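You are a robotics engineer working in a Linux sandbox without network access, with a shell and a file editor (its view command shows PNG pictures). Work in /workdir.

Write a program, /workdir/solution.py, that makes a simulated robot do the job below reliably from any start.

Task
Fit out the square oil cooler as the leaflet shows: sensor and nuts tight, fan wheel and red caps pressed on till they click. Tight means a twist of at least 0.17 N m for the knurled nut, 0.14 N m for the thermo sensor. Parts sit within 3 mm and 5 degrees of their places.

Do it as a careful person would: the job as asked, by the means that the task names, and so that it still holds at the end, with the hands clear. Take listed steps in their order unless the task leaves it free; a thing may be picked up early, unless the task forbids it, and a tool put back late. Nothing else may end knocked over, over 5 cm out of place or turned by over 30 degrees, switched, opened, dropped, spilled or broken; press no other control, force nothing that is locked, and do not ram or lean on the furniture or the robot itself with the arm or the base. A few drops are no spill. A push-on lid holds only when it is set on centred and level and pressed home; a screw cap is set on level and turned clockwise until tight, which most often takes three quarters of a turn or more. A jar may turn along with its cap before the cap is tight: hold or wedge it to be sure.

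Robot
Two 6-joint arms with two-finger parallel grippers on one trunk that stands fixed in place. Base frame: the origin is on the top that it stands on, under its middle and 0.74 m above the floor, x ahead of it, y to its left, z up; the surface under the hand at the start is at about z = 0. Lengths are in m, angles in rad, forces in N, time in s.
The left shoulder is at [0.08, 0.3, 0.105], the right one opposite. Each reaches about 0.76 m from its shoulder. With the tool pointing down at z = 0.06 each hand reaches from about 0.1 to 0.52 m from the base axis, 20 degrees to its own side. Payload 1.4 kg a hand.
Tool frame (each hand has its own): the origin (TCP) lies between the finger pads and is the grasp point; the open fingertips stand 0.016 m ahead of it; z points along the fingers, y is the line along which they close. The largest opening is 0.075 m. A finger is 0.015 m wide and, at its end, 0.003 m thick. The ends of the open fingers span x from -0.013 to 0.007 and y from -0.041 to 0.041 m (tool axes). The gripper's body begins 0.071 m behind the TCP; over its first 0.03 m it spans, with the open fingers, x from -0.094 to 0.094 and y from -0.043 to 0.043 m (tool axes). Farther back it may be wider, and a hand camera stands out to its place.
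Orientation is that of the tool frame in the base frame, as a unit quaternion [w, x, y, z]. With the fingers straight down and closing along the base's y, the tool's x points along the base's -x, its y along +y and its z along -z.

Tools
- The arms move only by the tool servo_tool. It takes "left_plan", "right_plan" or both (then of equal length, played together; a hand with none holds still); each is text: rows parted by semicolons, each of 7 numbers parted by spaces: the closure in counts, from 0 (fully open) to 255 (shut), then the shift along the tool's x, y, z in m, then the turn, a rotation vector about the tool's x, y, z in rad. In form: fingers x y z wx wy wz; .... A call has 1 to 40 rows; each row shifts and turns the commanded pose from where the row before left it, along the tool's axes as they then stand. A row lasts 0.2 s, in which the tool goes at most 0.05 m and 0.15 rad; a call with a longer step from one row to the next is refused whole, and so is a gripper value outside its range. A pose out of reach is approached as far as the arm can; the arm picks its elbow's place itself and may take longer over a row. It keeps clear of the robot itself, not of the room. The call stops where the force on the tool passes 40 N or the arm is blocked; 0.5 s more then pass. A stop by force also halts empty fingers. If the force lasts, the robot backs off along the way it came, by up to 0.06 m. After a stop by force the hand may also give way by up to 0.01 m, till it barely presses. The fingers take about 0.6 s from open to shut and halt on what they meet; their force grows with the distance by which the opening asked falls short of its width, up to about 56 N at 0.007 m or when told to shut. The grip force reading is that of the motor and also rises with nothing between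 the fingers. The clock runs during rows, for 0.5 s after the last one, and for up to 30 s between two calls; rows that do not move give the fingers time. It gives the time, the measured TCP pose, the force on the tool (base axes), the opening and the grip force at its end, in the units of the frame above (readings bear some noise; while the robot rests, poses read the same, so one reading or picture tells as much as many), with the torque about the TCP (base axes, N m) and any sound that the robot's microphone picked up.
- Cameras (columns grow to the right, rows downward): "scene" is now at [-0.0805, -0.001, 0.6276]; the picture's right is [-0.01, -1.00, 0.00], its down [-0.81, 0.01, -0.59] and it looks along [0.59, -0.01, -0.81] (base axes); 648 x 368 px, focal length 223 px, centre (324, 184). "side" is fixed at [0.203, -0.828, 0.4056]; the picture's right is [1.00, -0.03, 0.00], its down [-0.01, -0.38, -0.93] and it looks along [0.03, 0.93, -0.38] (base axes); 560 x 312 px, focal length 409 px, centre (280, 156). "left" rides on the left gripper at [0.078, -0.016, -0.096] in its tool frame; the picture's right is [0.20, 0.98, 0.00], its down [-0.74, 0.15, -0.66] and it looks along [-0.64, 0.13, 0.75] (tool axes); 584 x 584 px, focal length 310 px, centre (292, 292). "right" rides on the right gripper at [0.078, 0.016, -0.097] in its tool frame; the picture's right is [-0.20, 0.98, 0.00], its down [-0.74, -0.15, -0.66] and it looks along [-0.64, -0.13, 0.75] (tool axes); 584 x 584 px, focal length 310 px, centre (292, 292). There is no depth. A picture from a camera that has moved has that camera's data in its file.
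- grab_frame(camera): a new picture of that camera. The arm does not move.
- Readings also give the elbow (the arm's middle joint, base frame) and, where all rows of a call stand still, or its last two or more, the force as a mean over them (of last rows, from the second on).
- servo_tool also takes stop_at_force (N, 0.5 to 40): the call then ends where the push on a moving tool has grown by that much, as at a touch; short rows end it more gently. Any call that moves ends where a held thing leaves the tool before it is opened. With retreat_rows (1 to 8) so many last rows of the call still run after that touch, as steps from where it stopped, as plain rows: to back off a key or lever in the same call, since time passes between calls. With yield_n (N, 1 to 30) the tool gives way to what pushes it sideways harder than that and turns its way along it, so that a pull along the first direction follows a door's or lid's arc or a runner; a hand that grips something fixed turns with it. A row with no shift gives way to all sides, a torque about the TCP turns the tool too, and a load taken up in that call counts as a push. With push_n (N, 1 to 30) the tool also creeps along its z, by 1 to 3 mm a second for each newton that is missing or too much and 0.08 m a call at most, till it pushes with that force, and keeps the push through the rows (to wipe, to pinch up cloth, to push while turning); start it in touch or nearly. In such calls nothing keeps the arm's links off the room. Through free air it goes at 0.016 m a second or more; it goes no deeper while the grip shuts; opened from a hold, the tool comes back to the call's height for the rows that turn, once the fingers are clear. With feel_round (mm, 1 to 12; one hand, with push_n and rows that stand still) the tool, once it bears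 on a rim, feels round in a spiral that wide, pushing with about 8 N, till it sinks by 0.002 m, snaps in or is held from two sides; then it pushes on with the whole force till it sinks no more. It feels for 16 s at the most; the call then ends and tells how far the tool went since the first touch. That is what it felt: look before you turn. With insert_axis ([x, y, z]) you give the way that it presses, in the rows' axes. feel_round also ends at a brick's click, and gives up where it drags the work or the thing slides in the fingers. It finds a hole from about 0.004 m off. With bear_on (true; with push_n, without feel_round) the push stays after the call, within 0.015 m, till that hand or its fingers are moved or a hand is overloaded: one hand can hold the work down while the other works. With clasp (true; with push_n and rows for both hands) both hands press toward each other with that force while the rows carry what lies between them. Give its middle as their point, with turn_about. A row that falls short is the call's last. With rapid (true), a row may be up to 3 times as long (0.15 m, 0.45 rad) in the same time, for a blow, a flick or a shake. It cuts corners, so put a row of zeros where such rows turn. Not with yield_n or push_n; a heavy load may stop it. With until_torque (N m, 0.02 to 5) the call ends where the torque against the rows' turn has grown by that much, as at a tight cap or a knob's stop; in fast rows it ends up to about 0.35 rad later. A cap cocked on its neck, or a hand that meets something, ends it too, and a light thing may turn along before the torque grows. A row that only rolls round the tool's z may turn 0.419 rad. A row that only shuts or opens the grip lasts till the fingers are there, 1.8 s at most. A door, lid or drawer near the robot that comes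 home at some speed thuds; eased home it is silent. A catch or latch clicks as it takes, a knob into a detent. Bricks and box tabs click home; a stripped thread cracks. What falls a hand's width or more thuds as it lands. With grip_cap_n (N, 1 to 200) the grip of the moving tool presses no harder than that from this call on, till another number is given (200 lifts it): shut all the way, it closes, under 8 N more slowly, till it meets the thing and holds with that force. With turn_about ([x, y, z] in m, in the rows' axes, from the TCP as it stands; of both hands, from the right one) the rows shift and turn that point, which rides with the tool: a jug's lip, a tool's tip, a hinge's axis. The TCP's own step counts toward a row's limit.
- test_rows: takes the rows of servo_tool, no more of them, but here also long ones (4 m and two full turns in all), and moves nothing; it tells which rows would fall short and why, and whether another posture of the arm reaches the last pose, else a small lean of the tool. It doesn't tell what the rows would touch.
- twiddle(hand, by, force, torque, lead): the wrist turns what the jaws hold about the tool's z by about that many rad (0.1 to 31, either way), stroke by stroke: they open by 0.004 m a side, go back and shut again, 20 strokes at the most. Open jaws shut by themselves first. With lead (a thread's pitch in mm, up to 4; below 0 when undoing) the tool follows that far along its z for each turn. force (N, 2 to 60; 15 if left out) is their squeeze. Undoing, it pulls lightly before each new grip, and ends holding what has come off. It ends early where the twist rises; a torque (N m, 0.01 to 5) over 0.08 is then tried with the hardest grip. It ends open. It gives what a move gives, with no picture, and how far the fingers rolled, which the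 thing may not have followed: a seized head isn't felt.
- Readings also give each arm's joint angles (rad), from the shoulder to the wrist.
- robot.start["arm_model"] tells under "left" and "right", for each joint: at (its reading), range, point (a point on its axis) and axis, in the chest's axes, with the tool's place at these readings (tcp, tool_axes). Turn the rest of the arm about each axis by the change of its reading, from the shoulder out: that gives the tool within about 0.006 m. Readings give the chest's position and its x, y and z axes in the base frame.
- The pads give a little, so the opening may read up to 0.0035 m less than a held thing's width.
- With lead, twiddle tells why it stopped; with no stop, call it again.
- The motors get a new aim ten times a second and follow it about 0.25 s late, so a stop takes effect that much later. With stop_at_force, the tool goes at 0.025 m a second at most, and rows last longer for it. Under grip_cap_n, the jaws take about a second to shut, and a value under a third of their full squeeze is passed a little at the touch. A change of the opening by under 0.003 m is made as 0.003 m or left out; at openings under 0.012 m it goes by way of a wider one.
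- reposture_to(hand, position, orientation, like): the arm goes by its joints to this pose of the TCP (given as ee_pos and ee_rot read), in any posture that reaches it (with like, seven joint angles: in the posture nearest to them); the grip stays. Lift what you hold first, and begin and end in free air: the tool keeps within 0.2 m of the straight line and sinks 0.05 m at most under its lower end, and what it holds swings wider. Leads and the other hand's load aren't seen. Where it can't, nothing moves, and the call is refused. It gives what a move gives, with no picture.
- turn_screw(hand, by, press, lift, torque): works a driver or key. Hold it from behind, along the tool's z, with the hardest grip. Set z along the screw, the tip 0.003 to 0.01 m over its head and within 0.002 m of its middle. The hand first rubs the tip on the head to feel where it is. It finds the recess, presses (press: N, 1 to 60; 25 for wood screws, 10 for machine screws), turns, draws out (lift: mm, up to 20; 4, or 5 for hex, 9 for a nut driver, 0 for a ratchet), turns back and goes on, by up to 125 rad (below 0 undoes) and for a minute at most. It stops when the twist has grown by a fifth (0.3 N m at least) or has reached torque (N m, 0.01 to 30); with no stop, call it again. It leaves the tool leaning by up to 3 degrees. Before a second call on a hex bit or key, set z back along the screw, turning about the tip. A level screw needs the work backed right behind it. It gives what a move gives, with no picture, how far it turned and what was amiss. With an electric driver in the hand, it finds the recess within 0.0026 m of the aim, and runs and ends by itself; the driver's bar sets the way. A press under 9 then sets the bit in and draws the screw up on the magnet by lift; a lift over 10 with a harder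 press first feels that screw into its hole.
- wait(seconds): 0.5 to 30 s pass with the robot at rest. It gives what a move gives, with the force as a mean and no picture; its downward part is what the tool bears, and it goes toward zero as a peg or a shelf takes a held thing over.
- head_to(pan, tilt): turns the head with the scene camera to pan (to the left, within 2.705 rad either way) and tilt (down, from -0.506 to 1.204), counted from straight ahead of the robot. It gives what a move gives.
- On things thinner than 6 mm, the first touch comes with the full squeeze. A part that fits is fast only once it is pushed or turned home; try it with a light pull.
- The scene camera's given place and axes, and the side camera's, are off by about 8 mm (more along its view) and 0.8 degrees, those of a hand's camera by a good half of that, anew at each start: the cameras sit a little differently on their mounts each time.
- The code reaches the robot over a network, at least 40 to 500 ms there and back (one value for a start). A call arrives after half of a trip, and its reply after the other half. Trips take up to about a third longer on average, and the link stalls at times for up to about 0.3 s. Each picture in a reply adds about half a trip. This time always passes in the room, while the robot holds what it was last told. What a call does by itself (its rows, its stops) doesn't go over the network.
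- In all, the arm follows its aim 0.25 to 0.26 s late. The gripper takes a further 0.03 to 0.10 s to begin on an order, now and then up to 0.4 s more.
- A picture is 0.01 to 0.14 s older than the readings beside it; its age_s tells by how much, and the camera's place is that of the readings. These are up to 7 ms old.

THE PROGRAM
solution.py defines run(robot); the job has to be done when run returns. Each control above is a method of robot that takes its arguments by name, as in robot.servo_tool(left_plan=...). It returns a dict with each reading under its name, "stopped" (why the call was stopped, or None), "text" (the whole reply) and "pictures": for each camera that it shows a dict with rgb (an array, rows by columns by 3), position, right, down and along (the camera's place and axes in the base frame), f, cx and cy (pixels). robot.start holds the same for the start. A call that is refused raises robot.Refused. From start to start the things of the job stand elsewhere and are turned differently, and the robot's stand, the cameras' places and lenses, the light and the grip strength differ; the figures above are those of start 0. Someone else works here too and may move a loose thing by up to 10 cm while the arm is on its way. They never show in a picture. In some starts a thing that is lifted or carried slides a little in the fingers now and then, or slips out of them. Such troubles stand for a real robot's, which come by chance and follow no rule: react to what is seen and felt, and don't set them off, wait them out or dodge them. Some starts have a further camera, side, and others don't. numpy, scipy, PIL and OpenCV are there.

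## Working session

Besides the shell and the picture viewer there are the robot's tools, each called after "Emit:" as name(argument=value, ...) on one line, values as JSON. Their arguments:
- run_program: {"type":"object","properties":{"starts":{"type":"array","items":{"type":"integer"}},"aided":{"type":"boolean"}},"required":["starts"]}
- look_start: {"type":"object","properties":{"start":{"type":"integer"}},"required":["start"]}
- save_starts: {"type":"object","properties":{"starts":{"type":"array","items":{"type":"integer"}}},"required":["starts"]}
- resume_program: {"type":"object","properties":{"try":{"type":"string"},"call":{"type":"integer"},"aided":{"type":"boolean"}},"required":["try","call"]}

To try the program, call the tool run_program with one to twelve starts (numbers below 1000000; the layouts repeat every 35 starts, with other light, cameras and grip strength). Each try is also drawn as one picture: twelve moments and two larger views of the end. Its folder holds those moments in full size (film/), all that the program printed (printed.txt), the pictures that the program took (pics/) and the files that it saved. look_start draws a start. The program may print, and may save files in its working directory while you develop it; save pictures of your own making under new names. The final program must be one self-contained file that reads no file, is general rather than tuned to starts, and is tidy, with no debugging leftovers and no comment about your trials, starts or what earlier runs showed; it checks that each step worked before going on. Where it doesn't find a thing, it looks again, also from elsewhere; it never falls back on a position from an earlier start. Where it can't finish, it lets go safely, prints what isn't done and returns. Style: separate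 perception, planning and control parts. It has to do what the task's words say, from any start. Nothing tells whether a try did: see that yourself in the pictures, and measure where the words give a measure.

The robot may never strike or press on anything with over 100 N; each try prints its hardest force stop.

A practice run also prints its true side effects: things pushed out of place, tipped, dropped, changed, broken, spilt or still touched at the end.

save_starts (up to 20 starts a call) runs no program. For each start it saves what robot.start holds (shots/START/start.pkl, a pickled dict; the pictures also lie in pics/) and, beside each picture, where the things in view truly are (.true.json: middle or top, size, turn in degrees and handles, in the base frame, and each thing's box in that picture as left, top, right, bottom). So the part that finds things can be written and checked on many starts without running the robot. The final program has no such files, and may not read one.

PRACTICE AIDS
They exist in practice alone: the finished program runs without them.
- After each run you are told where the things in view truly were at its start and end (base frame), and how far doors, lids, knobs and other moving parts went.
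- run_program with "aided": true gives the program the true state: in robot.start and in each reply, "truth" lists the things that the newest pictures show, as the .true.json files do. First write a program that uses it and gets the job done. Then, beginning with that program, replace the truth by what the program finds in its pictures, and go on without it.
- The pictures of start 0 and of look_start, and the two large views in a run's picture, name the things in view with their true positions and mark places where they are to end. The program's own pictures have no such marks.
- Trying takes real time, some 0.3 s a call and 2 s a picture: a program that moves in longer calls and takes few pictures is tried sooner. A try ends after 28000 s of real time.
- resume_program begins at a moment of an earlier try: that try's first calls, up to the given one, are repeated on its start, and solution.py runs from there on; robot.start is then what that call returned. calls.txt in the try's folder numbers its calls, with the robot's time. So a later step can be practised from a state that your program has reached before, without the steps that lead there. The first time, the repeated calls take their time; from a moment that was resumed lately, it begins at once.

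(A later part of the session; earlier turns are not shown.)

```bash
cd /workdir && wc -l src/*.py && ls
```

```text
  129 src/a_geometry.py
   49 src/a_kinematics.py
  134 src/b_solids.py
  187 src/c_models.py
   25 src/c_robot.py
  217 src/d_tracker.py
  182 src/e_belief.py
  133 src/f_scene.py
  168 src/g_finder.py
   87 src/h_space.py
  256 src/i_grasps.py
  124 src/j_control.py
  320 src/k_job.py
 2011 total
__pycache__
all.py
ba0.pkl
ba0.py
cfit.py
col0.py
dev.py
dev2.py
dev3.py
dims1.pkl
dims1.py
dims2.pkl
dims2.py
dims3.pkl
dims3.py
dims4.py
dims5.py
ed.py
exp.py
fake.py
fing0.py
fing1.py
fmiss.py
fstat.pkl
fstat.py
ftest.py
grip0.py
kfit.py
kfit2.py
kfit3.py
kfit4.py
kin.py
lay.py
leaf.json
lg.sh
lib.py
mont.py
p1.py
pics
plot.py
plotlay.py
ptest.py
room0.py
room1.py
room2.py
runs
shots
solution.py
src
start0
t1.py
t2.py
v
```

```bash
cd /workdir && cat src/a_geometry.py src/a_kinematics.py src/b_solids.py src/c_models.py src/c_robot.py
```

```text
"""Fits out the square oil cooler: sensor, caps, spacers, shroud, motor, wheel, guard, nuts.

Perception fits outlines of the known parts to the pictures and learns from them how far the
arms and cameras are from their readings. Planning picks grasps and ways that the joints allow.
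Control moves the arms, and the job checks every step before it goes on.
"""
import itertools
from dataclasses import dataclass, field, replace

import cv2
import numpy as np
from scipy.linalg import block_diag
from scipy.sparse.csgraph import dijkstra
from scipy.spatial import ConvexHull, KDTree
from scipy.spatial.transform import Rotation

MM = 1e-3
DEG = np.pi / 180
UP = np.array([0.0, 0.0, 1.0])


# ======================================================================================
# Geometry: poses are 4 x 4 matrices, a twist is a shift followed by a rotation vector
# ======================================================================================

def mm(*values):
    return np.array(values, float) * MM


def norm(v):
    return np.linalg.norm(v, axis=-1)


def unit(v):
    return v / np.maximum(norm(v), 1e-12)[..., None]


def wrap(angle, period=2 * np.pi):
    return (angle + period / 2) % period - period / 2


def skew(v):
    return np.array([[0, -v[2], v[1]], [v[2], 0, -v[0]], [-v[1], v[0], 0]], float)


def rotation(vector):
    angle = float(np.sqrt(np.dot(vector, vector)))
    if angle < 1e-12:
        return np.eye(3)
    k = skew(vector) / angle
    return np.eye(3) + np.sin(angle) * k + (1 - np.cos(angle)) * k @ k


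def rotation_vector(matrix):
    return Rotation.from_matrix(matrix[:3, :3]).as_rotvec()


def turn_between(a, b):
    """The shortest rotation vector that takes the direction a to b."""
    axis = np.cross(a, b)
    return unit(axis) * np.arctan2(norm(axis), np.dot(a, b))


def pose(position=(0, 0, 0), matrix=None):
    out = np.eye(4)
    out[:3, 3] = position
    if matrix is not None:
        out[:3, :3] = matrix
    return out


def upright(x=0.0, y=0.0, z=0.0, yaw=0.0):
    return pose((x, y, z), rotation(UP * yaw))


def turned(axis, angles):
    """Poses turned about the x, y or z axis (0, 1, 2), one for each angle."""
    a, b = (axis + 1) % 3, (axis + 2) % 3
    out = np.tile(np.eye(4), np.shape(angles) + (1, 1))
    out[..., a, a] = out[..., b, b] = np.cos(angles)
    out[..., b, a], out[..., a, b] = np.sin(angles), -np.sin(angles)
    return out


def inverse(frame):
    out = frame.copy()
    out[..., :3, :3] = np.swapaxes(frame[..., :3, :3], -1, -2)
    out[..., :3, 3:] = -out[..., :3, :3] @ frame[..., :3, 3:]
    return out


def apply(frame, points):
    return np.asarray(points) @ frame[:3, :3].T + frame[:3, 3]


def from_twist(twist):
    return pose(twist[:3], rotation(twist[3:]))


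def to_twist(frame):
    return np.r_[frame[:3, 3], rotation_vector(frame)]


def adjoint(frame):
    """Takes a small twist given in a frame to the frame's parent."""
    r = frame[:3, :3]
    return np.block([[r, skew(frame[:3, 3]) @ r], [np.zeros((3, 3)), r]])


def shifted(frame, shift):
    return pose(shift) @ frame


def raised(frame, height):
    return shifted(frame, UP * height)


def yaw_of(frame):
    return np.arctan2(frame[1, 0] - frame[0, 1], frame[0, 0] + frame[1, 1])


def tilt_of(frame):
    return np.arccos(np.clip(frame[2, 2], -1, 1))


def spread(*sigmas):
    return np.diag(np.square(sigmas))


# ======================================================================================
# Kinematics: angles are swing, shoulder, elbow, wrist pitch, wrist yaw and roll, all zero
# with the upper arm upright and the hand stretched ahead. Arrays of postures are allowed.
# ======================================================================================

BASES = {"left": mm(60, 300, 105), "right": mm(60, -300, 105)}
LINKS = mm((20, 0, 0), (0, 0, 264), (245, 0, 60), (74, 0, 0), (0, 0, 0), (166.3, 0, -44))
AXES = (2, 1, 1, 1, 2, 0)
LOWEST = np.array([-2.5, -1.536, -1.25, -1.536, -1.536, -2.059])
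HIGHEST = np.array([2.5, 2.059, 1.483, 1.536, 1.536, 2.059])
FINGERS_AHEAD = turned(1, np.pi / 2)
FINGERS_DOWN = turned(1, np.pi)


def link_frames(side, angles, faults=(np.eye(4),) * 7):
    """The frames of the six links, each at its joint, and that of the tool."""
    frames, frame = [], pose(BASES[side])
    for index, (axis, link) in enumerate(zip(AXES, LINKS)):
        frames.append(frame @ faults[index] @ turned(axis, angles[..., index]))
        frame = frames[-1] @ pose(link)
    return frames + [frame @ faults[6] @ FINGERS_AHEAD]


def tool_pose(side, angles):
    return link_frames(side, angles)[-1]


def joint_angles(side, tool):
    """The posture for a pose of the tool; not a number where the arm is too short."""
    out, upper, fore, wrist = LINKS[:4, 0] + 1j * LINKS[:4, 2]
    hand = tool @ inverse(pose(LINKS[5]) @ FINGERS_AHEAD)
    place = hand[..., :3, 3] - BASES[side]
    swing = np.arctan2(place[..., 1], place[..., 0])
    hand = turned(2, -swing) @ hand
    dip = wrap(np.arctan2(-hand[..., 2, 0], hand[..., 0, 0]) - np.pi / 2) + np.pi / 2
    span = norm(place[..., :2]) + 1j * place[..., 2] - out - wrist * np.exp(-1j * dip)
    with np.errstate(invalid="ignore"):
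        bend = np.arccos((abs(upper) ** 2 + abs(span) ** 2 - abs(fore) ** 2) / (2 * abs(upper * span)))
        shoulder = np.pi / 2 - np.angle(span) - bend
        slant = -np.angle((span - upper * np.exp(-1j * shoulder)) / fore)
    return np.stack([swing, shoulder, slant - shoulder, dip - slant, np.arcsin(hand[..., 1, 0].clip(-1, 1)),
                     np.arctan2(-hand[..., 1, 2], hand[..., 1, 1])], -1)


def joint_room(angles):
    """How far the posture is from the nearest end stop."""
    return np.nan_to_num(np.minimum(angles - LOWEST, HIGHEST - angles).min(-1), nan=-1.0)


# ======================================================================================
# Perception: solids, their outlines, and what they hide
# ======================================================================================
# An outline is a list of strokes (points, tangents, shade). The inside of a stroke lies to
# its left; shade is +1 where the inside is the brighter side, -1 the darker, 0 either.

def straight_stroke(a, b, shade, gap):
    count = max(2, int(norm(b - a) / gap + 0.37))
    along = (np.arange(count) + 0.5) / count
    return a + along[:, None] * (b - a), np.tile(unit(b - a), (count, 1)), shade


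def round_stroke(centre, radius, shade, gap):
    count = max(20, int(2 * np.pi * radius / gap))
    angle = np.arange(count) * 2 * np.pi / count
    c, s = np.cos(angle), np.sin(angle)
    return centre + radius * np.c_[c, s, 0 * c], np.c_[-s, c, 0 * c], shade


@dataclass
class Line:
    a: np.ndarray
    b: np.ndarray
    shade: int = 0
    gap: float = 4 * MM

    def strokes(self, eye):
        return [straight_stroke(self.a, self.b, self.shade, self.gap)]

    def hides(self, points, eye):
        return False


@dataclass
class Rod:
    a: np.ndarray
    b: np.ndarray
    radius: float
    shade: int = 0
    gap: float = 4 * MM

    def strokes(self, eye):
        axis = unit(self.b - self.a)
        out = eye - self.a - axis * np.dot(eye - self.a, axis)
        lean = min(1.0, self.radius / max(norm(out), 1e-9))
        front = unit(out) * self.radius * lean
        side = np.cross(axis, unit(out)) * self.radius * np.sqrt(1 - lean ** 2)
        if lean == 1.0:
            return []
        return [straight_stroke(self.a + front + side, self.b + front + side, self.shade, self.gap),
                straight_stroke(self.b + front - side, self.a + front - side, self.shade, self.gap)]

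    def hides(self, points, eye):
        return False


@dataclass
class Tube:
    """An upright cylinder. Its edges: t top, s sides, f foot, h bore's top, i bore's foot."""
    x: float
    y: float
    radius: float
    low: float
    high: float
    bore: float = 0.0
    edges: dict = field(default_factory=dict)
    gap: float = 2 * MM

    def strokes(self, eye):
        foot, top = np.array([self.x, self.y, self.low]), np.array([self.x, self.y, self.high])
        rings = {"t": (top, self.radius), "f": (foot, self.radius),
                 "h": (top, self.bore), "i": (foot, self.bore)}
        out = []
        for name, shade in self.edges.items():
            if name == "s":
                out += Rod(foot, top, self.radius, shade, self.gap).strokes(eye)
            else:
                out.append(round_stroke(*rings[name], shade, self.gap))
        return out

    def hides(self, points, eye):
        slack = 0.1 * MM
        ray = eye - points
        rise = np.where(np.abs(ray[:, 2]) < 1e-9, 1e-9, ray[:, 2])
        ends = (np.array([[self.low + slack], [self.high - slack]]) - points[:, 2]) / rise
        first, last = np.maximum(ends.min(0), 0), np.minimum(ends.max(0), 1)
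        start, way = points[:, :2] - (self.x, self.y), ray[:, :2]
        nearest = np.clip(-(start * way).sum(1) / ((way * way).sum(1) + 1e-12), first, last)
        near, enter, leave = (norm(start + way * t[:, None]) for t in (nearest, first, last))
        return ((first < last) & (near < self.radius - slack)
                & (np.maximum(enter, leave) > self.bore + slack))


class Block:
    """A convex body that only hides things."""

    def __init__(self, corners):
        self.corners = np.asarray(corners, float)
        self.faces = np.unique(ConvexHull(self.corners).equations.round(7), axis=0)

    def strokes(self, eye):
        return []

    def hides(self, points, eye):
        height = points @ self.faces[:, :3].T + self.faces[:, 3] + 0.1 * MM
        slope = (eye - points) @ self.faces[:, :3].T
        slope[np.abs(slope) < 1e-12] = 1e-12
        crossing = -height / slope
        first = np.where(slope < 0, crossing, 0).max(1).clip(0)
        return first < np.where(slope > 0, crossing, 1).min(1).clip(max=1)


@dataclass
class Balls:
    centres: np.ndarray
    radii: np.ndarray

    def hides(self, points, eye):
        ahead = unit(points - eye) @ (self.centres - eye).T
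        reached = np.clip(ahead, 0, norm(points - eye)[:, None])
        return (norm(self.centres - eye) ** 2 - reached * (2 * ahead - reached) < self.radii ** 2).any(1)


def hidden(bodies, points, eye):
    """Which points the bodies, pairs of (solids, pose), hide from the eye."""
    out = np.zeros(len(points), bool)
    for solids, frame in bodies:
        back = inverse(frame)
        local, local_eye = apply(back, points), apply(back, eye)
        for solid in solids:
            out |= solid.hides(local, local_eye)
    return out


# ======================================================================================
# Perception: models of the things (sizes in mm, origins in the middle of their feet)
# ======================================================================================

def tube(radius, low, high, bore=0.0, at=(0, 0), gap=2.0, **edges):
    return Tube(*mm(*at, radius, low, high, bore), edges, gap * MM)


def chain(points, shade=0, gap=4.0, closed=False):
    points = mm(*points, *points[:closed])
    return [Line(a, b, shade, gap * MM) for a, b in zip(points, points[1:])]


def box_corners(x, y, z):
    return mm(*itertools.product(x, y, z))


CORNERS = [(72, 72), (-72, 72), (-72, -72), (72, -72)]
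PORTS = [(114, -40), (-114, -40)]
SENSOR_BOSS = (114, 40)


def cooler_marks():
    """What tells the cooler's two ends apart."""
    label = [(-129.2, 9.8, 46), (-98.9, 9.8, 46), (-98.9, 60.1, 46), (-129.2, 60.1, 46)]
    out = chain(label, 0, 3, True) + [tube(12.7, 46, 55.4, 7.25, SENSOR_BOSS, t=0, h=-1, f=0)]
    for port in PORTS:
        out += [tube(8.75, 51.7, 64, 6.15, port, t=0, h=-1, s=0), tube(15, 46, 51.7, 0, port, t=0, f=0)]
    return out


def cooler_solids():
    out = [Rod(mm(-84, y, 43.7), mm(84, y, 43.7), 1.5 * MM, 1, 7 * MM) for y in np.linspace(-60, 60, 10)]
    out += [tube(2.85, 45, 136, at=corner, gap=3, s=0) for corner in CORNERS]
    for side in (1, -1):
        out += chain([(side * 136.7, -80, 44.8), (side * 136.7, 80, 44.8)])
        out += chain([(86, side * 84.4, 44.9), (-86, side * 84.4, 44.9)])
        out += chain([(side * 87.8, -side * 60, 45.5), (side * 87.8, side * 60, 45.5)], -1, 2)
        for end in (1, -1):
            out += chain([(end * 94, side * 83.6, 44.8), (end * 132, side * 83.6, 44.8)])
    return out + cooler_marks() + [Block(box_corners((-136, 136), (-83, 83), (0, 41)))]


def shroud_solids():
    out = [tube(69.9, 0, 60, 66.9, gap=4, t=0, h=0, f=-1, i=1, s=-1),
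           tube(27.85, 0, 14, 25.3, t=0, h=0, f=-1), tube(25.3, 0, 5)]
    for corner in CORNERS:
        spoke = upright(yaw=np.arctan2(corner[1], corner[0]))
        out += [tube(8.74, 0.6, 59.7, 3.61, corner, t=0, h=-1, s=-1, f=-1),
                Block(apply(spoke, box_corners((69, 93), (-2, 2), (0, 60)))),
                Rod(*apply(spoke, mm((30, 0, 3.2), (64, 0, 3.2))), 4.3 * MM, -1, 3 * MM)]
    return out


def guard_solids():
    out = [tube(18.6, 0, 17, t=0, s=-1, f=-1)]
    out += [tube(ring + 0.55, 3.15, 3.15, ring - 0.85, gap=5, t=0, h=0) for ring in (29, 39, 49, 59, 69)]
    for corner in CORNERS:
        spoke = upright(yaw=np.arctan2(corner[1], corner[0]))
        out += [tube(7.4, 0.3, 4.1, 3.8, corner, t=0, h=0, f=0),
                Rod(*apply(spoke, mm((20, 0, 2.85), (94, 0, 2.85))), 1.0 * MM)]
    return out


def wheel_solids():
    out = [tube(20.9, 12.3, 23.6, t=0, s=0, f=0), tube(20.9, 0, 12.3)]
    blade = np.array([(17.1, -9.6, 3.3), (58.6, -19.5, 3.3), (63.3, -0.6, 8.7), (59, 18.6, 14.1), (18.9, 1.9, 14.1)])
    for turn in turned(2, np.arange(7) * 2 * np.pi / 7):
        corners = apply(turn, blade)
        out += chain(corners) + [Block(mm(*corners, *(corners - UP)))]
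    return out


def motor_solids():
    return [tube(24, 0.8, 25.8, t=0, s=0, f=0), tube(24, 14.9, 21.4, t=1, f=-1), tube(3.95, 26, 39.3, s=0, t=0)]


def sensor_solids():
    foot, top = ([apply(turn, (0, 13.5, z)) for turn in turned(2, np.arange(6) * np.pi / 3)] for z in (8, 20.1))
    out = chain(foot, 0, 2, True) + chain(top, 0, 2, True) + [Block(mm(*foot, *top))]
    out += [line for edge in zip(foot, top) for line in chain(edge, 0, 2)]
    return out + [tube(8.85, 20.1, 27.6, t=0, s=-1, f=-1), tube(6.8, 0.6, 8, s=0, f=0)]


def finger_outline(width):
    edge = np.array([(5.4, 24.2, -50), (5.6, 16.5, -32), (5.6, 8.5, -13), (5.5, 6.1, 0), (4.9, 3.8, 16),
                     (4.9, 0.8, 16), (-6.3, 0.8, 15), (-18.1, 0.8, 2), (-30.6, 1.6, -12), (-52.4, 3.05, -36)])
    edge[:, 1] += width / 2 / MM
    return chain(edge, -1, 2.5) + chain(edge[::-1] * (1, -1, 1), -1, 2.5)


def gripper_blocks(width):
    """What the gripper hides from its own camera."""
    sections = ((17, -7, 5), (-13, -33, 10), (-62, -82, 32))
    rings = [box_corners((back, 7), (0, thick), (z,)) + (0, width / 2, 0) for z, back, thick in sections]
    fingers = [Block(np.vstack(pair) * (1, side, 1)) for pair in zip(rings, rings[1:]) for side in (1, -1)]
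    return fingers + [Block(box_corners((-90, 0), (-50, 50), (-120, -62)))]


@dataclass
class Bulk:
    """The room that a thing takes up: an upright box whose upright edges are rounded."""
    middle: np.ndarray
    half: np.ndarray
    rounding: float

    def distance(self, points):
        """Measured level; under zero within its rounding."""
        return norm(np.maximum(np.abs(points - self.middle) - self.half, 0)[..., :2]) - self.rounding


def post(radius, high, at=(0, 0)):
    return Bulk(mm(*at, high / 2), mm(0, 0, high / 2), radius * MM)


def crate(x, y, z):
    ends = mm(x, y, z)
    return Bulk(ends.mean(1), np.ptp(ends, axis=1) / 2, 0.0)


def wreath(count, radius, z, size):
    """Balls (x, y, z, radius) in a ring."""
    angles = (np.arange(count) + 0.5) * 2 * np.pi / count
    return [(radius * np.cos(angle), radius * np.sin(angle), z, size) for angle in angles]


@dataclass(eq=False)
class Kind:
    name: str
    count: int
    radius: float
    height: float
    folds: int              # how often it looks the same in one turn; 0 where it is round
    solids: list
    bulks: list = None      # it as an obstacle
    balls: list = None      # it as a load
    roughness: float = 0.15  # by how much its outline may be wrong

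    def __post_init__(self):
        size = min(self.radius, self.height / 2)
        self.bulks = self.bulks or [post(self.radius, self.height)]
        self.balls = mm(*(self.balls or wreath(4, self.radius - size, size, size)))
        self.radius, self.height, self.roughness = mm(self.radius, self.height, self.roughness)


COOLER = Kind("oil cooler", 1, 150, 138, 1, cooler_solids(),
              [crate((-138, 138), (-86, 86), (0, 46)), post(12.7, 55.4, SENSOR_BOSS)]
              + [post(3, 138, corner) for corner in CORNERS] + [post(9, 64, port) for port in PORTS])
SHROUD = Kind("fan shroud", 1, 110, 60, 4, shroud_solids(),
              [post(9, 60, corner) for corner in CORNERS] + [post(28, 14)]
              + [post(4, 60, at[:2]) for at in wreath(32, 68.5, 0, 0) + wreath(4, 82, 0, 0)],
              wreath(12, 55, 15, 15) + wreath(4, 102, 9, 9) + wreath(4, 102, 51, 9) + wreath(4, 20, 15, 15))
GUARD = Kind("fan guard", 1, 109, 17, 4, guard_solids(),
             [post(18.6, 17), post(70, 4)] + [post(8, 4, corner) for corner in CORNERS],
             wreath(20, 62, 5, 5) + wreath(12, 38, 5, 5) + wreath(4, 102, 7, 7) + wreath(4, 82, 5, 5))
WHEEL = Kind("fan wheel", 1, 62.5, 24, 7, wheel_solids(), [post(21, 24), post(63, 14)],
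             wreath(16, 55, 7, 7) + wreath(8, 30, 7, 7))
MOTOR = Kind("fan motor", 1, 24, 40, 0, motor_solids(), [post(24, 26), post(4, 40)])
SENSOR = Kind("thermo sensor", 1, 13.3, 35, 6, sensor_solids())
CAP = Kind("port cap", 2, 13, 16, 0, [tube(12.9, 0.3, 15.5, t=0, s=0, f=0)])
SPACER = Kind("rubber spacer", 4, 10, 12, 0, [tube(9.95, 0.5, 11.5, 3.45, t=0, h=0, s=-1, f=-1)])
NUT = Kind("knurled nut", 4, 12, 16, 0, [tube(12.1, 5.6, 15.7, 3.05, t=0, h=-1, s=0, f=0), tube(7, 0, 5.6)])
PARTS = [COOLER, SHROUD, GUARD, WHEEL, MOTOR, SENSOR, CAP, NUT, SPACER]

# What stands about. The bench's origin lies on its left edge, under a shelf; a leaflet's in
# the middle of its lower edge. The right end of the bench is taken up by another job.
BENCH_TOP = crate((-62, 731), (-1030, 0), (0, 0))
OTHER_JOB = (150, 500), (-1400, -1045), (0, 130)
BENCH = Kind("bench", 1, 1500, 0, 1,
             chain([(-62, -1200, 0), (-62, 0, 0), (731, 0, 0), (731, -250, 0)], -1, 15)
             + chain([(600, 45, 205), (97, 45, 205), (97, 295, 205)], 0, 15)
             + chain([(600, 45, 187), (97, 45, 187)], 0, 15) + [Block(box_corners(*OTHER_JOB))],
             [crate((85, 740), (35, 600), (0, 600)), crate((735, 800), (-2000, 600), (0, 900)), crate(*OTHER_JOB)],
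             roughness=6)
LEAFLET = Kind("leaflet", 2, 260, 265, 1,
               chain([(0, 210, 3), (0, -210, 3), (148, -210, 265), (148, 210, 265)], 1, 15, True)
               + [Block(mm(*[(x, y, z) for y in (-210, 210) for x, z in ((0, 0), (149, 264), (190, 0))]))],
               [crate((0.55 * z - 18, 190), (-216, 216), (0, z)) for z in np.linspace(26.5, 265, 10)], roughness=2)
TRAY = Kind("scrap tray", 1, 82, 26, 2,
            chain([(60, 53, 25), (-60, 53, 25), (-60, -53, 25), (60, -53, 25)], 0, 8, True)
            + [Block(box_corners((-59, 59), (-52, 52), (0, 24)))], [crate((-63, 63), (-56, 56), (0, 27))], roughness=3)
INSULATOR = Kind("burnt insulator", 1, 14, 32, 0,
                 [tube(14, 0.3, 10, t=0, s=-1, f=-1), tube(10.3, 10, 31.7, 7.6, t=0, h=-1, s=-1)], roughness=1)
CLUTTER = [TRAY, INSULATOR]
KINDS = sorted([BENCH, LEAFLET] + CLUTTER + PARTS, key=lambda kind: -kind.radius)


ROBOT_STANDS = [post(52, 130), crate((-60, 25), (-25, 25), (0, 350)), crate((-150, 0), (-60, 60), (350, 700))]
ROBOT_STANDS += [bulk for y in (300, -300)
                 for bulk in (post(52, 145, (65, y)), crate((22, 98), (y - 102, y + 102), (0, 20)))]


def robot_balls(side, frames, width, load=()):
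    """Centres and radii of balls that cover an arm and its load; the first four cover the upper arm."""
    finger = mm((-1, 2, 12.5, 3.5), (-2, 2.5, 5, 5), (-10, 2, 4, 4), (-1, 3.5, -5, 5.5), (-12, 3, -7, 6),
                (-22, 2, -8, 4), (-1, 6, -18, 7), (-16, 5, -21, 8), (-32, 4, -23, 7), (-3, 9, -32, 9),
                (-24, 8, -38, 11), (-45, 6, -38, 8), (-7, 13, -48, 13), (-35, 12, -54, 13), (-62, 8, -51, 10),
                (-76, 7, -56, 8), (-89, 6, -58, 7))
    finger[:, 1] += width / 2
    stalk = -17 if side == "left" else 17
    body = mm(*[(x, y, -83, 12) for x in (-10, -33, -57, -80) for y in (-31, -10, 10, 31)],
              *[(x, stalk * (x + 15) / 100, -110, 8) for x in (0, 20, 40, 60)],
              (85, stalk, -104, 16), (-44, 0, -118, 33), (-44, 0, -150, 33), (-44, 0, -180, 34))
    shapes = {1: mm(*[(0, 0, z, 46) for z in (80, 140, 200, 264)]),
              2: mm((5, 0, 55, 58), *[(x, 0, 60, 42) for x in (65, 110, 155, 200, 245)]),
              3: mm((35, 0, 15, 40), (74, 0, 65, 36)),
              6: np.vstack([finger, finger * (1, -1, 1, 1), body, np.reshape(load, (-1, 4))])}
    centres = [balls[:, :3] @ np.swapaxes(frames[link][..., :3, :3], -1, -2) + frames[link][..., None, :3, 3]
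               for link, balls in shapes.items()]
    return np.concatenate(centres, -2), np.concatenate([balls[:, 3] for balls in shapes.values()])
```

```bash
cd /workdir && cat src/d_tracker.py src/e_belief.py
```

```text
# ======================================================================================
# Perception: fitting an outline to the edges of a picture
# ======================================================================================

class Picture:
    def __init__(self, data):
        self.rgb = np.ascontiguousarray(data["rgb"], np.uint8)
        self.size = np.array(self.rgb.shape[1::-1])
        self.focal = float(data["f"])
        self.centre = np.array([data["cx"], data["cy"]]) - 0.5
        axes = np.array([data["right"], data["down"], data["along"]]).T
        self.read_pose = pose(data["position"], Rotation.from_matrix(axes).as_matrix())
        self.smooth = cv2.GaussianBlur(self.rgb.astype(np.float32), (0, 0), 0.7)

    def project(self, points):
        return self.focal * points[..., :2] / np.maximum(points[..., 2:], 1e-3) + self.centre

    def rays(self, pixels):
        flat = (np.asarray(pixels) - self.centre) / self.focal
        return np.concatenate([flat, np.ones(flat.shape[:-1] + (1,))], -1)

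    def contains(self, pixels, margin=3):
        return ((pixels >= margin) & (pixels <= self.size - 1 - margin)).all(-1)

    def sample(self, pixels):
        return cv2.remap(self.smooth, pixels.astype(np.float32), None, cv2.INTER_LINEAR,
                         borderMode=cv2.BORDER_REPLICATE)


def contrast(inner, outer):
    """Of steps in colour: the rise in grey, the size, and how much they count (0 to 1)."""
    third = np.full(3, 1 / 3, np.float32)
    step = inner - outer
    rise = step @ third
    power = np.maximum(2 * (step * step) @ third - rise * rise, 0)
    floor = 3.0 + 0.03 * ((inner + outer) @ third)
    return rise, np.sqrt(power), power / (power + floor * floor)


class Outline:
    """The visible outline of solids at a pose in the camera's frame."""

    def __init__(self, picture, solids, frame, covers=()):
        self.picture = picture
        eye = inverse(frame)[:3, 3]
        strokes = [stroke for solid in solids for stroke in solid.strokes(eye)]
        local = np.vstack([s[0] for s in strokes])
        points = apply(frame, local)
        pixels = picture.project(points)
        facing = ~hidden([(solids, np.eye(4))], local, eye)
        self.shown = facing & (points[:, 2] > 0.02) & picture.contains(pixels)
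        self.shown[self.shown] = ~hidden(covers, points[self.shown], np.zeros(3))
        self.share = self.shown.sum() / max(facing.sum(), 1)
        counts = [len(s[0]) for s in strokes]
        self.shade = np.repeat([s[2] for s in strokes], counts)[self.shown]
        self.stroke = np.repeat(np.arange(len(strokes)), counts)[self.shown]
        self.local, points, self.pixels = local[self.shown], points[self.shown], pixels[self.shown]
        lens = np.zeros((len(points), 2, 3))
        lens[:, 0, 0] = lens[:, 1, 1] = 1
        lens[:, :, 2] = -points[:, :2] / points[:, 2:]
        lens = lens @ frame[:3, :3] * (picture.focal / points[:, 2])[:, None, None]
        tangents = np.vstack([s[1] for s in strokes])[self.shown]
        self.along = unit(np.einsum("nij,nj->ni", lens, tangents))
        self.inward = np.c_[self.along[:, 1], -self.along[:, 0]]
        self.flow = np.concatenate([lens, np.cross(self.local[:, None], lens)], 2)
        self.slope = np.einsum("ni,nij->nj", self.inward, self.flow)

    def __len__(self):
        return len(self.pixels)

    def edges(self, reach):
        """Offsets (pixels, inward) and weights of the edges that cross each normal."""
        offsets = np.arange(-reach - 2, reach + 3)
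        across = self.pixels[:, None] + offsets[:, None] * self.inward[:, None]
        profile = np.mean([self.picture.sample(across + t * self.along[:, None])
                           for t in (-1.3, 0, 1.3)], 0)
        rise, size, weight = contrast(profile[:, 2:], profile[:, :-2])
        size = np.where(self.shade[:, None] * rise < 0, 0, size)
        before, middle, after = size[:, :-2], size[:, 1:-1], size[:, 2:]
        peak = (middle > before) & (middle >= after)
        fine = 0.5 * (after - before) / np.maximum(2 * middle - before - after, 1e-6)
        strongest = cv2.dilate(size.astype(np.float32), np.ones((1, 7), np.uint8))[:, 1:-1]
        weight = peak * weight[:, 1:-1] * np.minimum(1, 2 * middle / (strongest + 1e-6)) ** 2
        return offsets[2:-2] + fine.clip(-0.5, 0.5), weight

    def support(self):
        """The share that lies on edges. Strokes too close to be told apart count less, and less strictly."""
        a, b = KDTree(self.pixels).query_pairs(4.0, output_type="ndarray").T
        close = ((self.stroke[a] != self.stroke[b]) & (np.abs((self.along[a] * self.along[b]).sum(1)) > 0.9)
                 & (np.abs(((self.pixels[a] - self.pixels[b]) * self.inward[a]).sum(1)) < 2.0))
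        crowded = np.isin(np.arange(len(self)), [a[close], b[close]])
        offsets, weights = self.edges(4)
        hits = (weights * np.exp(-0.5 * (offsets / (0.8 + 0.5 * crowded[:, None])) ** 2)).max(1)
        return float(np.average(hits, weights=1 - 0.6 * crowded))


@dataclass
class Fit:
    frame: np.ndarray
    support: float = 0.0      # the share of the visible outline that lies on edges
    share: float = 0.0        # the share of the outline that is in view
    surprise: float = 0.0     # the distance from the guess, in standard deviations
    information: np.ndarray = field(default_factory=lambda: np.zeros((6, 6)))
    pull: np.ndarray = field(default_factory=lambda: np.zeros(6))

    @property
    def merit(self):
        return self.support - 0.002 * self.surprise ** 2


def settle_outline(picture, solids, guess, covariance, covers, twist, widths):
    """Draws the outline onto the nearest edges, heeding ever nearer ones."""
    stiffness = np.linalg.inv(covariance)
    for width in widths:
        outline = Outline(picture, solids, guess @ from_twist(twist), covers)
        if len(outline) < 8:
            return Fit(guess)
        offsets, weights = outline.edges(int(2.5 * width + 2))
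        origin = twist
        for _ in range(3):
            miss = offsets - (outline.slope @ (twist - origin))[:, None]
            belief = weights * np.exp(-0.5 * (miss / width) ** 2)
            total = belief.sum(1)
            wanted = (belief * offsets).sum(1) / (total + 1e-9) + outline.slope @ origin
            trust = total / (total + 0.25)
            crowd = np.bincount(outline.stroke, trust)[outline.stroke]
            weighted = outline.slope.T * trust / (0.3 * width ** 2 * (1 + crowd / 8))
            information, pull = weighted @ outline.slope, weighted @ wanted
            twist = np.linalg.solve(information + stiffness, pull)
    return Fit(guess @ from_twist(twist), outline.support(), outline.share,
               float(np.sqrt(twist @ stiffness @ twist)), information, pull)


class EdgeChart:
    """Says for many poses at once how well an outline would lie on the edges of a picture."""
    WAYS = 8

    def __init__(self, outline, guess, reach):
        picture = self.picture = outline.picture
        self.guess = guess
        self.corner = np.maximum(outline.pixels.min(0) - reach, 0).astype(int)
        far = (outline.pixels.max(0) + reach).astype(int)
        patch = picture.smooth[self.corner[1]:far[1], self.corner[0]:far[0]]
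        pick = np.unique(np.linspace(0, len(outline) - 1, 170).astype(int))
        self.points = outline.local[pick].T.astype(np.float32)
        angle = np.arctan2(outline.inward[pick, 1], outline.inward[pick, 0])
        turns, way = np.divmod(np.round(angle * self.WAYS / np.pi).astype(int), self.WAYS)
        shade = outline.shade[pick] * np.where(turns % 2, -1, 1)
        layers, self.layer = np.unique(np.c_[way, shade], axis=0, return_inverse=True)
        dx, dy = (cv2.Sobel(patch, -1, i, 1 - i, scale=0.125) for i in (1, 0))
        steepest = contrast(dx, -dx)[1] ** 2 + contrast(dy, -dy)[1] ** 2 + 1e-6
        self.layers = []
        for way, group in itertools.groupby(layers, lambda layer: layer[0]):
            angle = way * np.pi / self.WAYS
            half = dx * np.float32(np.cos(angle)) + dy * np.float32(np.sin(angle))
            rise, size, weight = contrast(patch + half, patch - half)
            weight = 255 * weight * np.minimum(size * size / steepest, 1) ** 4
            self.layers += [np.where(shade * rise < 0, 0, weight).astype(np.uint8) for _, shade in group]

    def scores(self, twists, slack):
        box = np.ones((2 * int(slack / 2) + 1,) * 2, np.uint8)
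        chart = np.array([cv2.GaussianBlur(cv2.dilate(layer, box), (0, 0), 0.6 * slack)
                          for layer in self.layers])
        chart = np.pad(chart, ((0, 0), (1, 1), (1, 1)), constant_values=50)
        scores = []
        for batch in np.array_split(twists, len(twists) // 1000 + 1):
            turns = (self.guess[:3, :3] @ Rotation.from_rotvec(batch[:, 3:]).as_matrix()).astype(np.float32)
            points = (turns.reshape(-1, 3) @ self.points).reshape(len(batch), 3, -1)
            points += apply(self.guess, batch[:, :3]).astype(np.float32)[..., None]
            zoom = self.picture.focal / np.maximum(points[:, 2], 1e-3)
            column, row = ((points[:, i] * zoom + float(self.picture.centre[i] - self.corner[i] + 1.5))
                           .clip(0, chart.shape[2 - i] - 1).astype(np.int32) for i in (0, 1))
            cell = (self.layer.astype(np.int32) * chart.shape[1] + row) * chart.shape[2] + column
            scores.append(chart.ravel()[cell].mean(1))
        return np.concatenate(scores)


def likely_twists(outline, guess, covariance):
    """A few twists off the guess that lay the outline near edges, by a narrowing random search."""
    root = np.linalg.cholesky(covariance)
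    _, doubts, ways = np.linalg.svd(outline.flow.reshape(-1, 6) @ root / np.sqrt(len(outline)),
                                    full_matrices=False)
    if doubts[0] < 1.2:
        return []
    basis = ways @ root.T
    chart = EdgeChart(outline, guess, 4 * doubts[0] + 6)
    chance = np.random.default_rng(0)
    count = int(np.clip(25 * np.prod(1 + doubts / 2.5), 300, 60000))
    matters = doubts > 0.5
    crowd = chance.normal(0, 1.3, (count, 6)) * matters
    for slack, keep, stir in ((4, 300, 1.5), (3, 150, 1.1), (2, 80, 0.8), (2, 40, 0.5), (1, 40, 0)):
        merit = chart.scores(crowd @ basis, slack) - 0.3 * (crowd ** 2).sum(1)
        crowd = crowd[np.argsort(-merit)[:min(keep, count // 12)]]
        if stir:
            young = np.repeat(crowd, 20, 0)
            young += chance.normal(0, 1, young.shape) * np.minimum(stir / (doubts + 1e-9), 0.5) * matters
            crowd = np.vstack([crowd, young])
    distinct = []
    for member in crowd:
        if all(norm((member - other) * doubts) > 3 for other in distinct):
            distinct.append(member)
    return [member @ basis for member in distinct[:3]]


def fit_outline(picture, solids, guess, covariance, covers=()):
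    """The pose near the guess (camera frame; covariance of a twist in the guess's frame)."""
    covariance = covariance + 1e-12 * np.eye(6)
    outline = Outline(picture, solids, guess, covers)
    if len(outline) < 8:
        return Fit(guess)
    fits = [settle_outline(picture, solids, guess, covariance, covers, twist, (2.0, 1.4, 1.0))
            for twist in [np.zeros(6)] + likely_twists(outline, guess, covariance)]
    best = max(fits, key=lambda fit: fit.merit)
    return settle_outline(picture, solids, guess, covariance, covers,
                          to_twist(inverse(guess) @ best.frame), (1.5, 1.0, 0.8))


# ======================================================================================
# Perception: what is believed about arms, cameras and things, and how pictures change it
# ======================================================================================

class Belief:
    """An extended Kalman filter. Each member owns a slot of it and takes its corrections."""

    def __init__(self):
        self.members, self.covariance = [], np.zeros((0, 0))

    def enrol(self, member, covariance):
        first = len(self.covariance)
        self.members.append(member)
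        self.covariance = block_diag(self.covariance, covariance)
        return slice(first, len(self.covariance))

    def forget(self, slot, covariance, kept=0.0):
        self.covariance[slot] *= kept
        self.covariance[:, slot] *= kept
        self.covariance[slot, slot] += covariance

    def redefine(self, slot, slope):
        self.covariance[slot] = slope @ self.covariance
        self.covariance[:, slot] = self.covariance @ slope.T

    def learn(self, link, observer, information, pull):
        """Takes in a measure of the twist by which the link is off, as the observer sees it."""
        back, slope = inverse(link.frame(observer)), link.slope(observer)
        cross = self.covariance @ slope.T
        gain = cross @ np.linalg.inv(np.eye(6) + information @ slope @ cross)
        change = np.zeros(len(cross))
        for _ in range(2):
            bent = to_twist(back @ link.frame(observer)) - slope @ change
            step = gain @ (pull - information @ bent) - change
            change += step
            for member in self.members:
                member.correct(step[member.slot])
        self.covariance -= gain @ information @ cross.T
        self.covariance = (self.covariance + self.covariance.T) / 2


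class Base:
    def __init__(self):
        self.belief = Belief()

    def frame(self):
        return np.eye(4)

    def jacobian(self):
        return np.zeros((6, len(self.belief.covariance)))


class Link:
    """A pose that rides on a parent and is known only roughly."""

    def __init__(self, parent, local, covariance):
        self.parent, self.local, self.belief = parent, local, parent.belief
        self.slot = self.belief.enrol(self, covariance)

    def frame(self, observer=None):
        frame = self.parent.frame() @ self.local
        return frame if observer is None else inverse(observer.frame()) @ frame

    def jacobian(self):
        out = self.parent.jacobian()
        out[:, self.slot] = adjoint(self.frame())
        return out

    def slope(self, observer):
        return adjoint(inverse(self.frame())) @ (self.jacobian() - observer.jacobian())

    def doubt(self, observer):
        slope = self.slope(observer)
        return slope @ self.belief.covariance @ slope.T

    def correct(self, change):
        self.local = self.local @ from_twist(change)

    def loosen(self, covariance):
        self.belief.forget(self.slot, covariance, kept=1.0)

    def put(self, parent, local, covariance):
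        self.parent, self.local = parent, local
        self.belief.forget(self.slot, covariance)

    def pass_to(self, parent):
        self.belief.redefine(self.slot, self.slope(parent))
        self.parent, self.local = parent, self.frame(parent)


def flat_spread(shift, turn):
    """The doubt about a thing that stands on something level."""
    return spread(shift, shift, 0.1 * MM, 0.05 * DEG, 0.05 * DEG, turn)


class Thing(Link):
    def __init__(self, kind, base):
        super().__init__(base, np.eye(4), np.zeros((6, 6)))
        self.kind, self.known = kind, False

    def put(self, parent, local, covariance):
        super().put(parent, local, covariance)
        self.known = True

    @property
    def place(self):
        return self.frame()[:3, 3]

    def distance(self, points):
        local = apply(inverse(self.frame()), points)
        return np.min([bulk.distance(local) for bulk in self.kind.bulks], 0)

    def drift(self, shift, turn):
        """The doubt that comes of its sliding over a level surface."""
        level = adjoint(pose(matrix=self.frame()[:3, :3].T))
        return level @ flat_spread(shift, turn) @ level.T


class Hand:
    """An arm's readings and their errors: a lasting fault at each joint, and a passing play."""
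    USUAL_FAULTS = mm((0, 0, -2, 0, -15, 0), (0, 0, 0, 0, 12, 0), *[[0] * 6] * 5)
    FAULT_SIZES = mm((8, 8, 3, 5, 10, 8), (1.5, 1.5, 1.5, 3, 15, 3), (1.5, 1.5, 1.5, 8, 8, 8),
                     (1.5, 1.5, 1.5, 6, 35, 6), (1, 1, 1, 4, 4, 30), (1, 1, 1, 55, 8, 8), (1, 1, 1, 3, 3, 3))
    PLAY = spread(*mm(4, 3, 3, 4, 4, 6))
    MOUNTS = {"left": from_twist(mm(78.3, -16.35, -96.8, -599.4, -488.1, 1303.7)),
              "right": from_twist(mm(78.3, 16.35, -96.8, -515.0, -632.3, 1689.8))}

    def __init__(self, side, base, reply):
        self.side, self.belief = side, base.belief
        self.slot = self.belief.enrol(self, block_diag(self.PLAY, spread(*self.FAULT_SIZES.ravel())))
        self.play, self.faults = np.zeros(6), [from_twist(fault) for fault in self.USUAL_FAULTS]
        self.camera = Link(self, self.MOUNTS[side], spread(*mm(3, 3, 5), *[0.3 * DEG] * 3))
        self.fingers = Link(self, np.eye(4), np.zeros((6, 6)))
        self.posture, self.force = np.zeros(6), np.zeros(3)
        self.note(reply)

    def note(self, reply):
        def reading(name):
            return np.array(reply[f"{self.side}_{name}"], float)

        posture, force = self.posture, self.force
        self.read_pose = pose(reading("ee_pos"), Rotation.from_quat(np.roll(reading("ee_rot"), -1)).as_matrix())
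        self.posture = joint_angles(self.side, self.read_pose)
        self.width, self.squeeze = float(reading("width")), float(reading("grip_force"))
        self.force, self.torque = reading("wrist_force"), reading("ft_torque")
        self.unsettle(0.01 + norm(self.posture - posture) / 0.6 + (norm(self.force - force) / 15) ** 2)

    def unsettle(self, amount):
        kept = np.exp(-amount)
        self.play *= kept
        self.belief.forget(slice(self.slot.start, self.slot.start + 6), (1 - kept ** 2) * self.PLAY, kept)
        self.frames = self.frames_at(self.posture)

    def frames_at(self, postures):
        return link_frames(self.side, postures + self.play, self.faults)

    def tool_at(self, postures):
        return self.frames_at(postures)[-1]

    def posture_for(self, tools):
        """The joint readings at which the tool truly has these poses."""
        postures = joint_angles(self.side, tools)
        for _ in range(3):
            postures = joint_angles(self.side, tools @ inverse(self.tool_at(postures)) @ tool_pose(self.side, postures))
        return postures

    def frame(self):
        return self.frames[-1]

    def jacobian(self):
        joints = [adjoint(frame)[:, 3 + axis, None] for frame, axis in zip(self.frames, AXES)]
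        seats = [frame @ turned(axis, -angle) for frame, axis, angle in zip(self.frames, AXES, self.posture + self.play)]
        out = np.zeros((6, len(self.belief.covariance)))
        out[:, self.slot] = np.hstack(joints + [adjoint(frame) for frame in seats + self.frames[-1:]])
        return out

    def correct(self, change):
        self.play += change[:6]
        self.faults = [fault @ from_twist(twist) for fault, twist in zip(self.faults, change[6:].reshape(7, 6))]
        self.frames = self.frames_at(self.posture)
```

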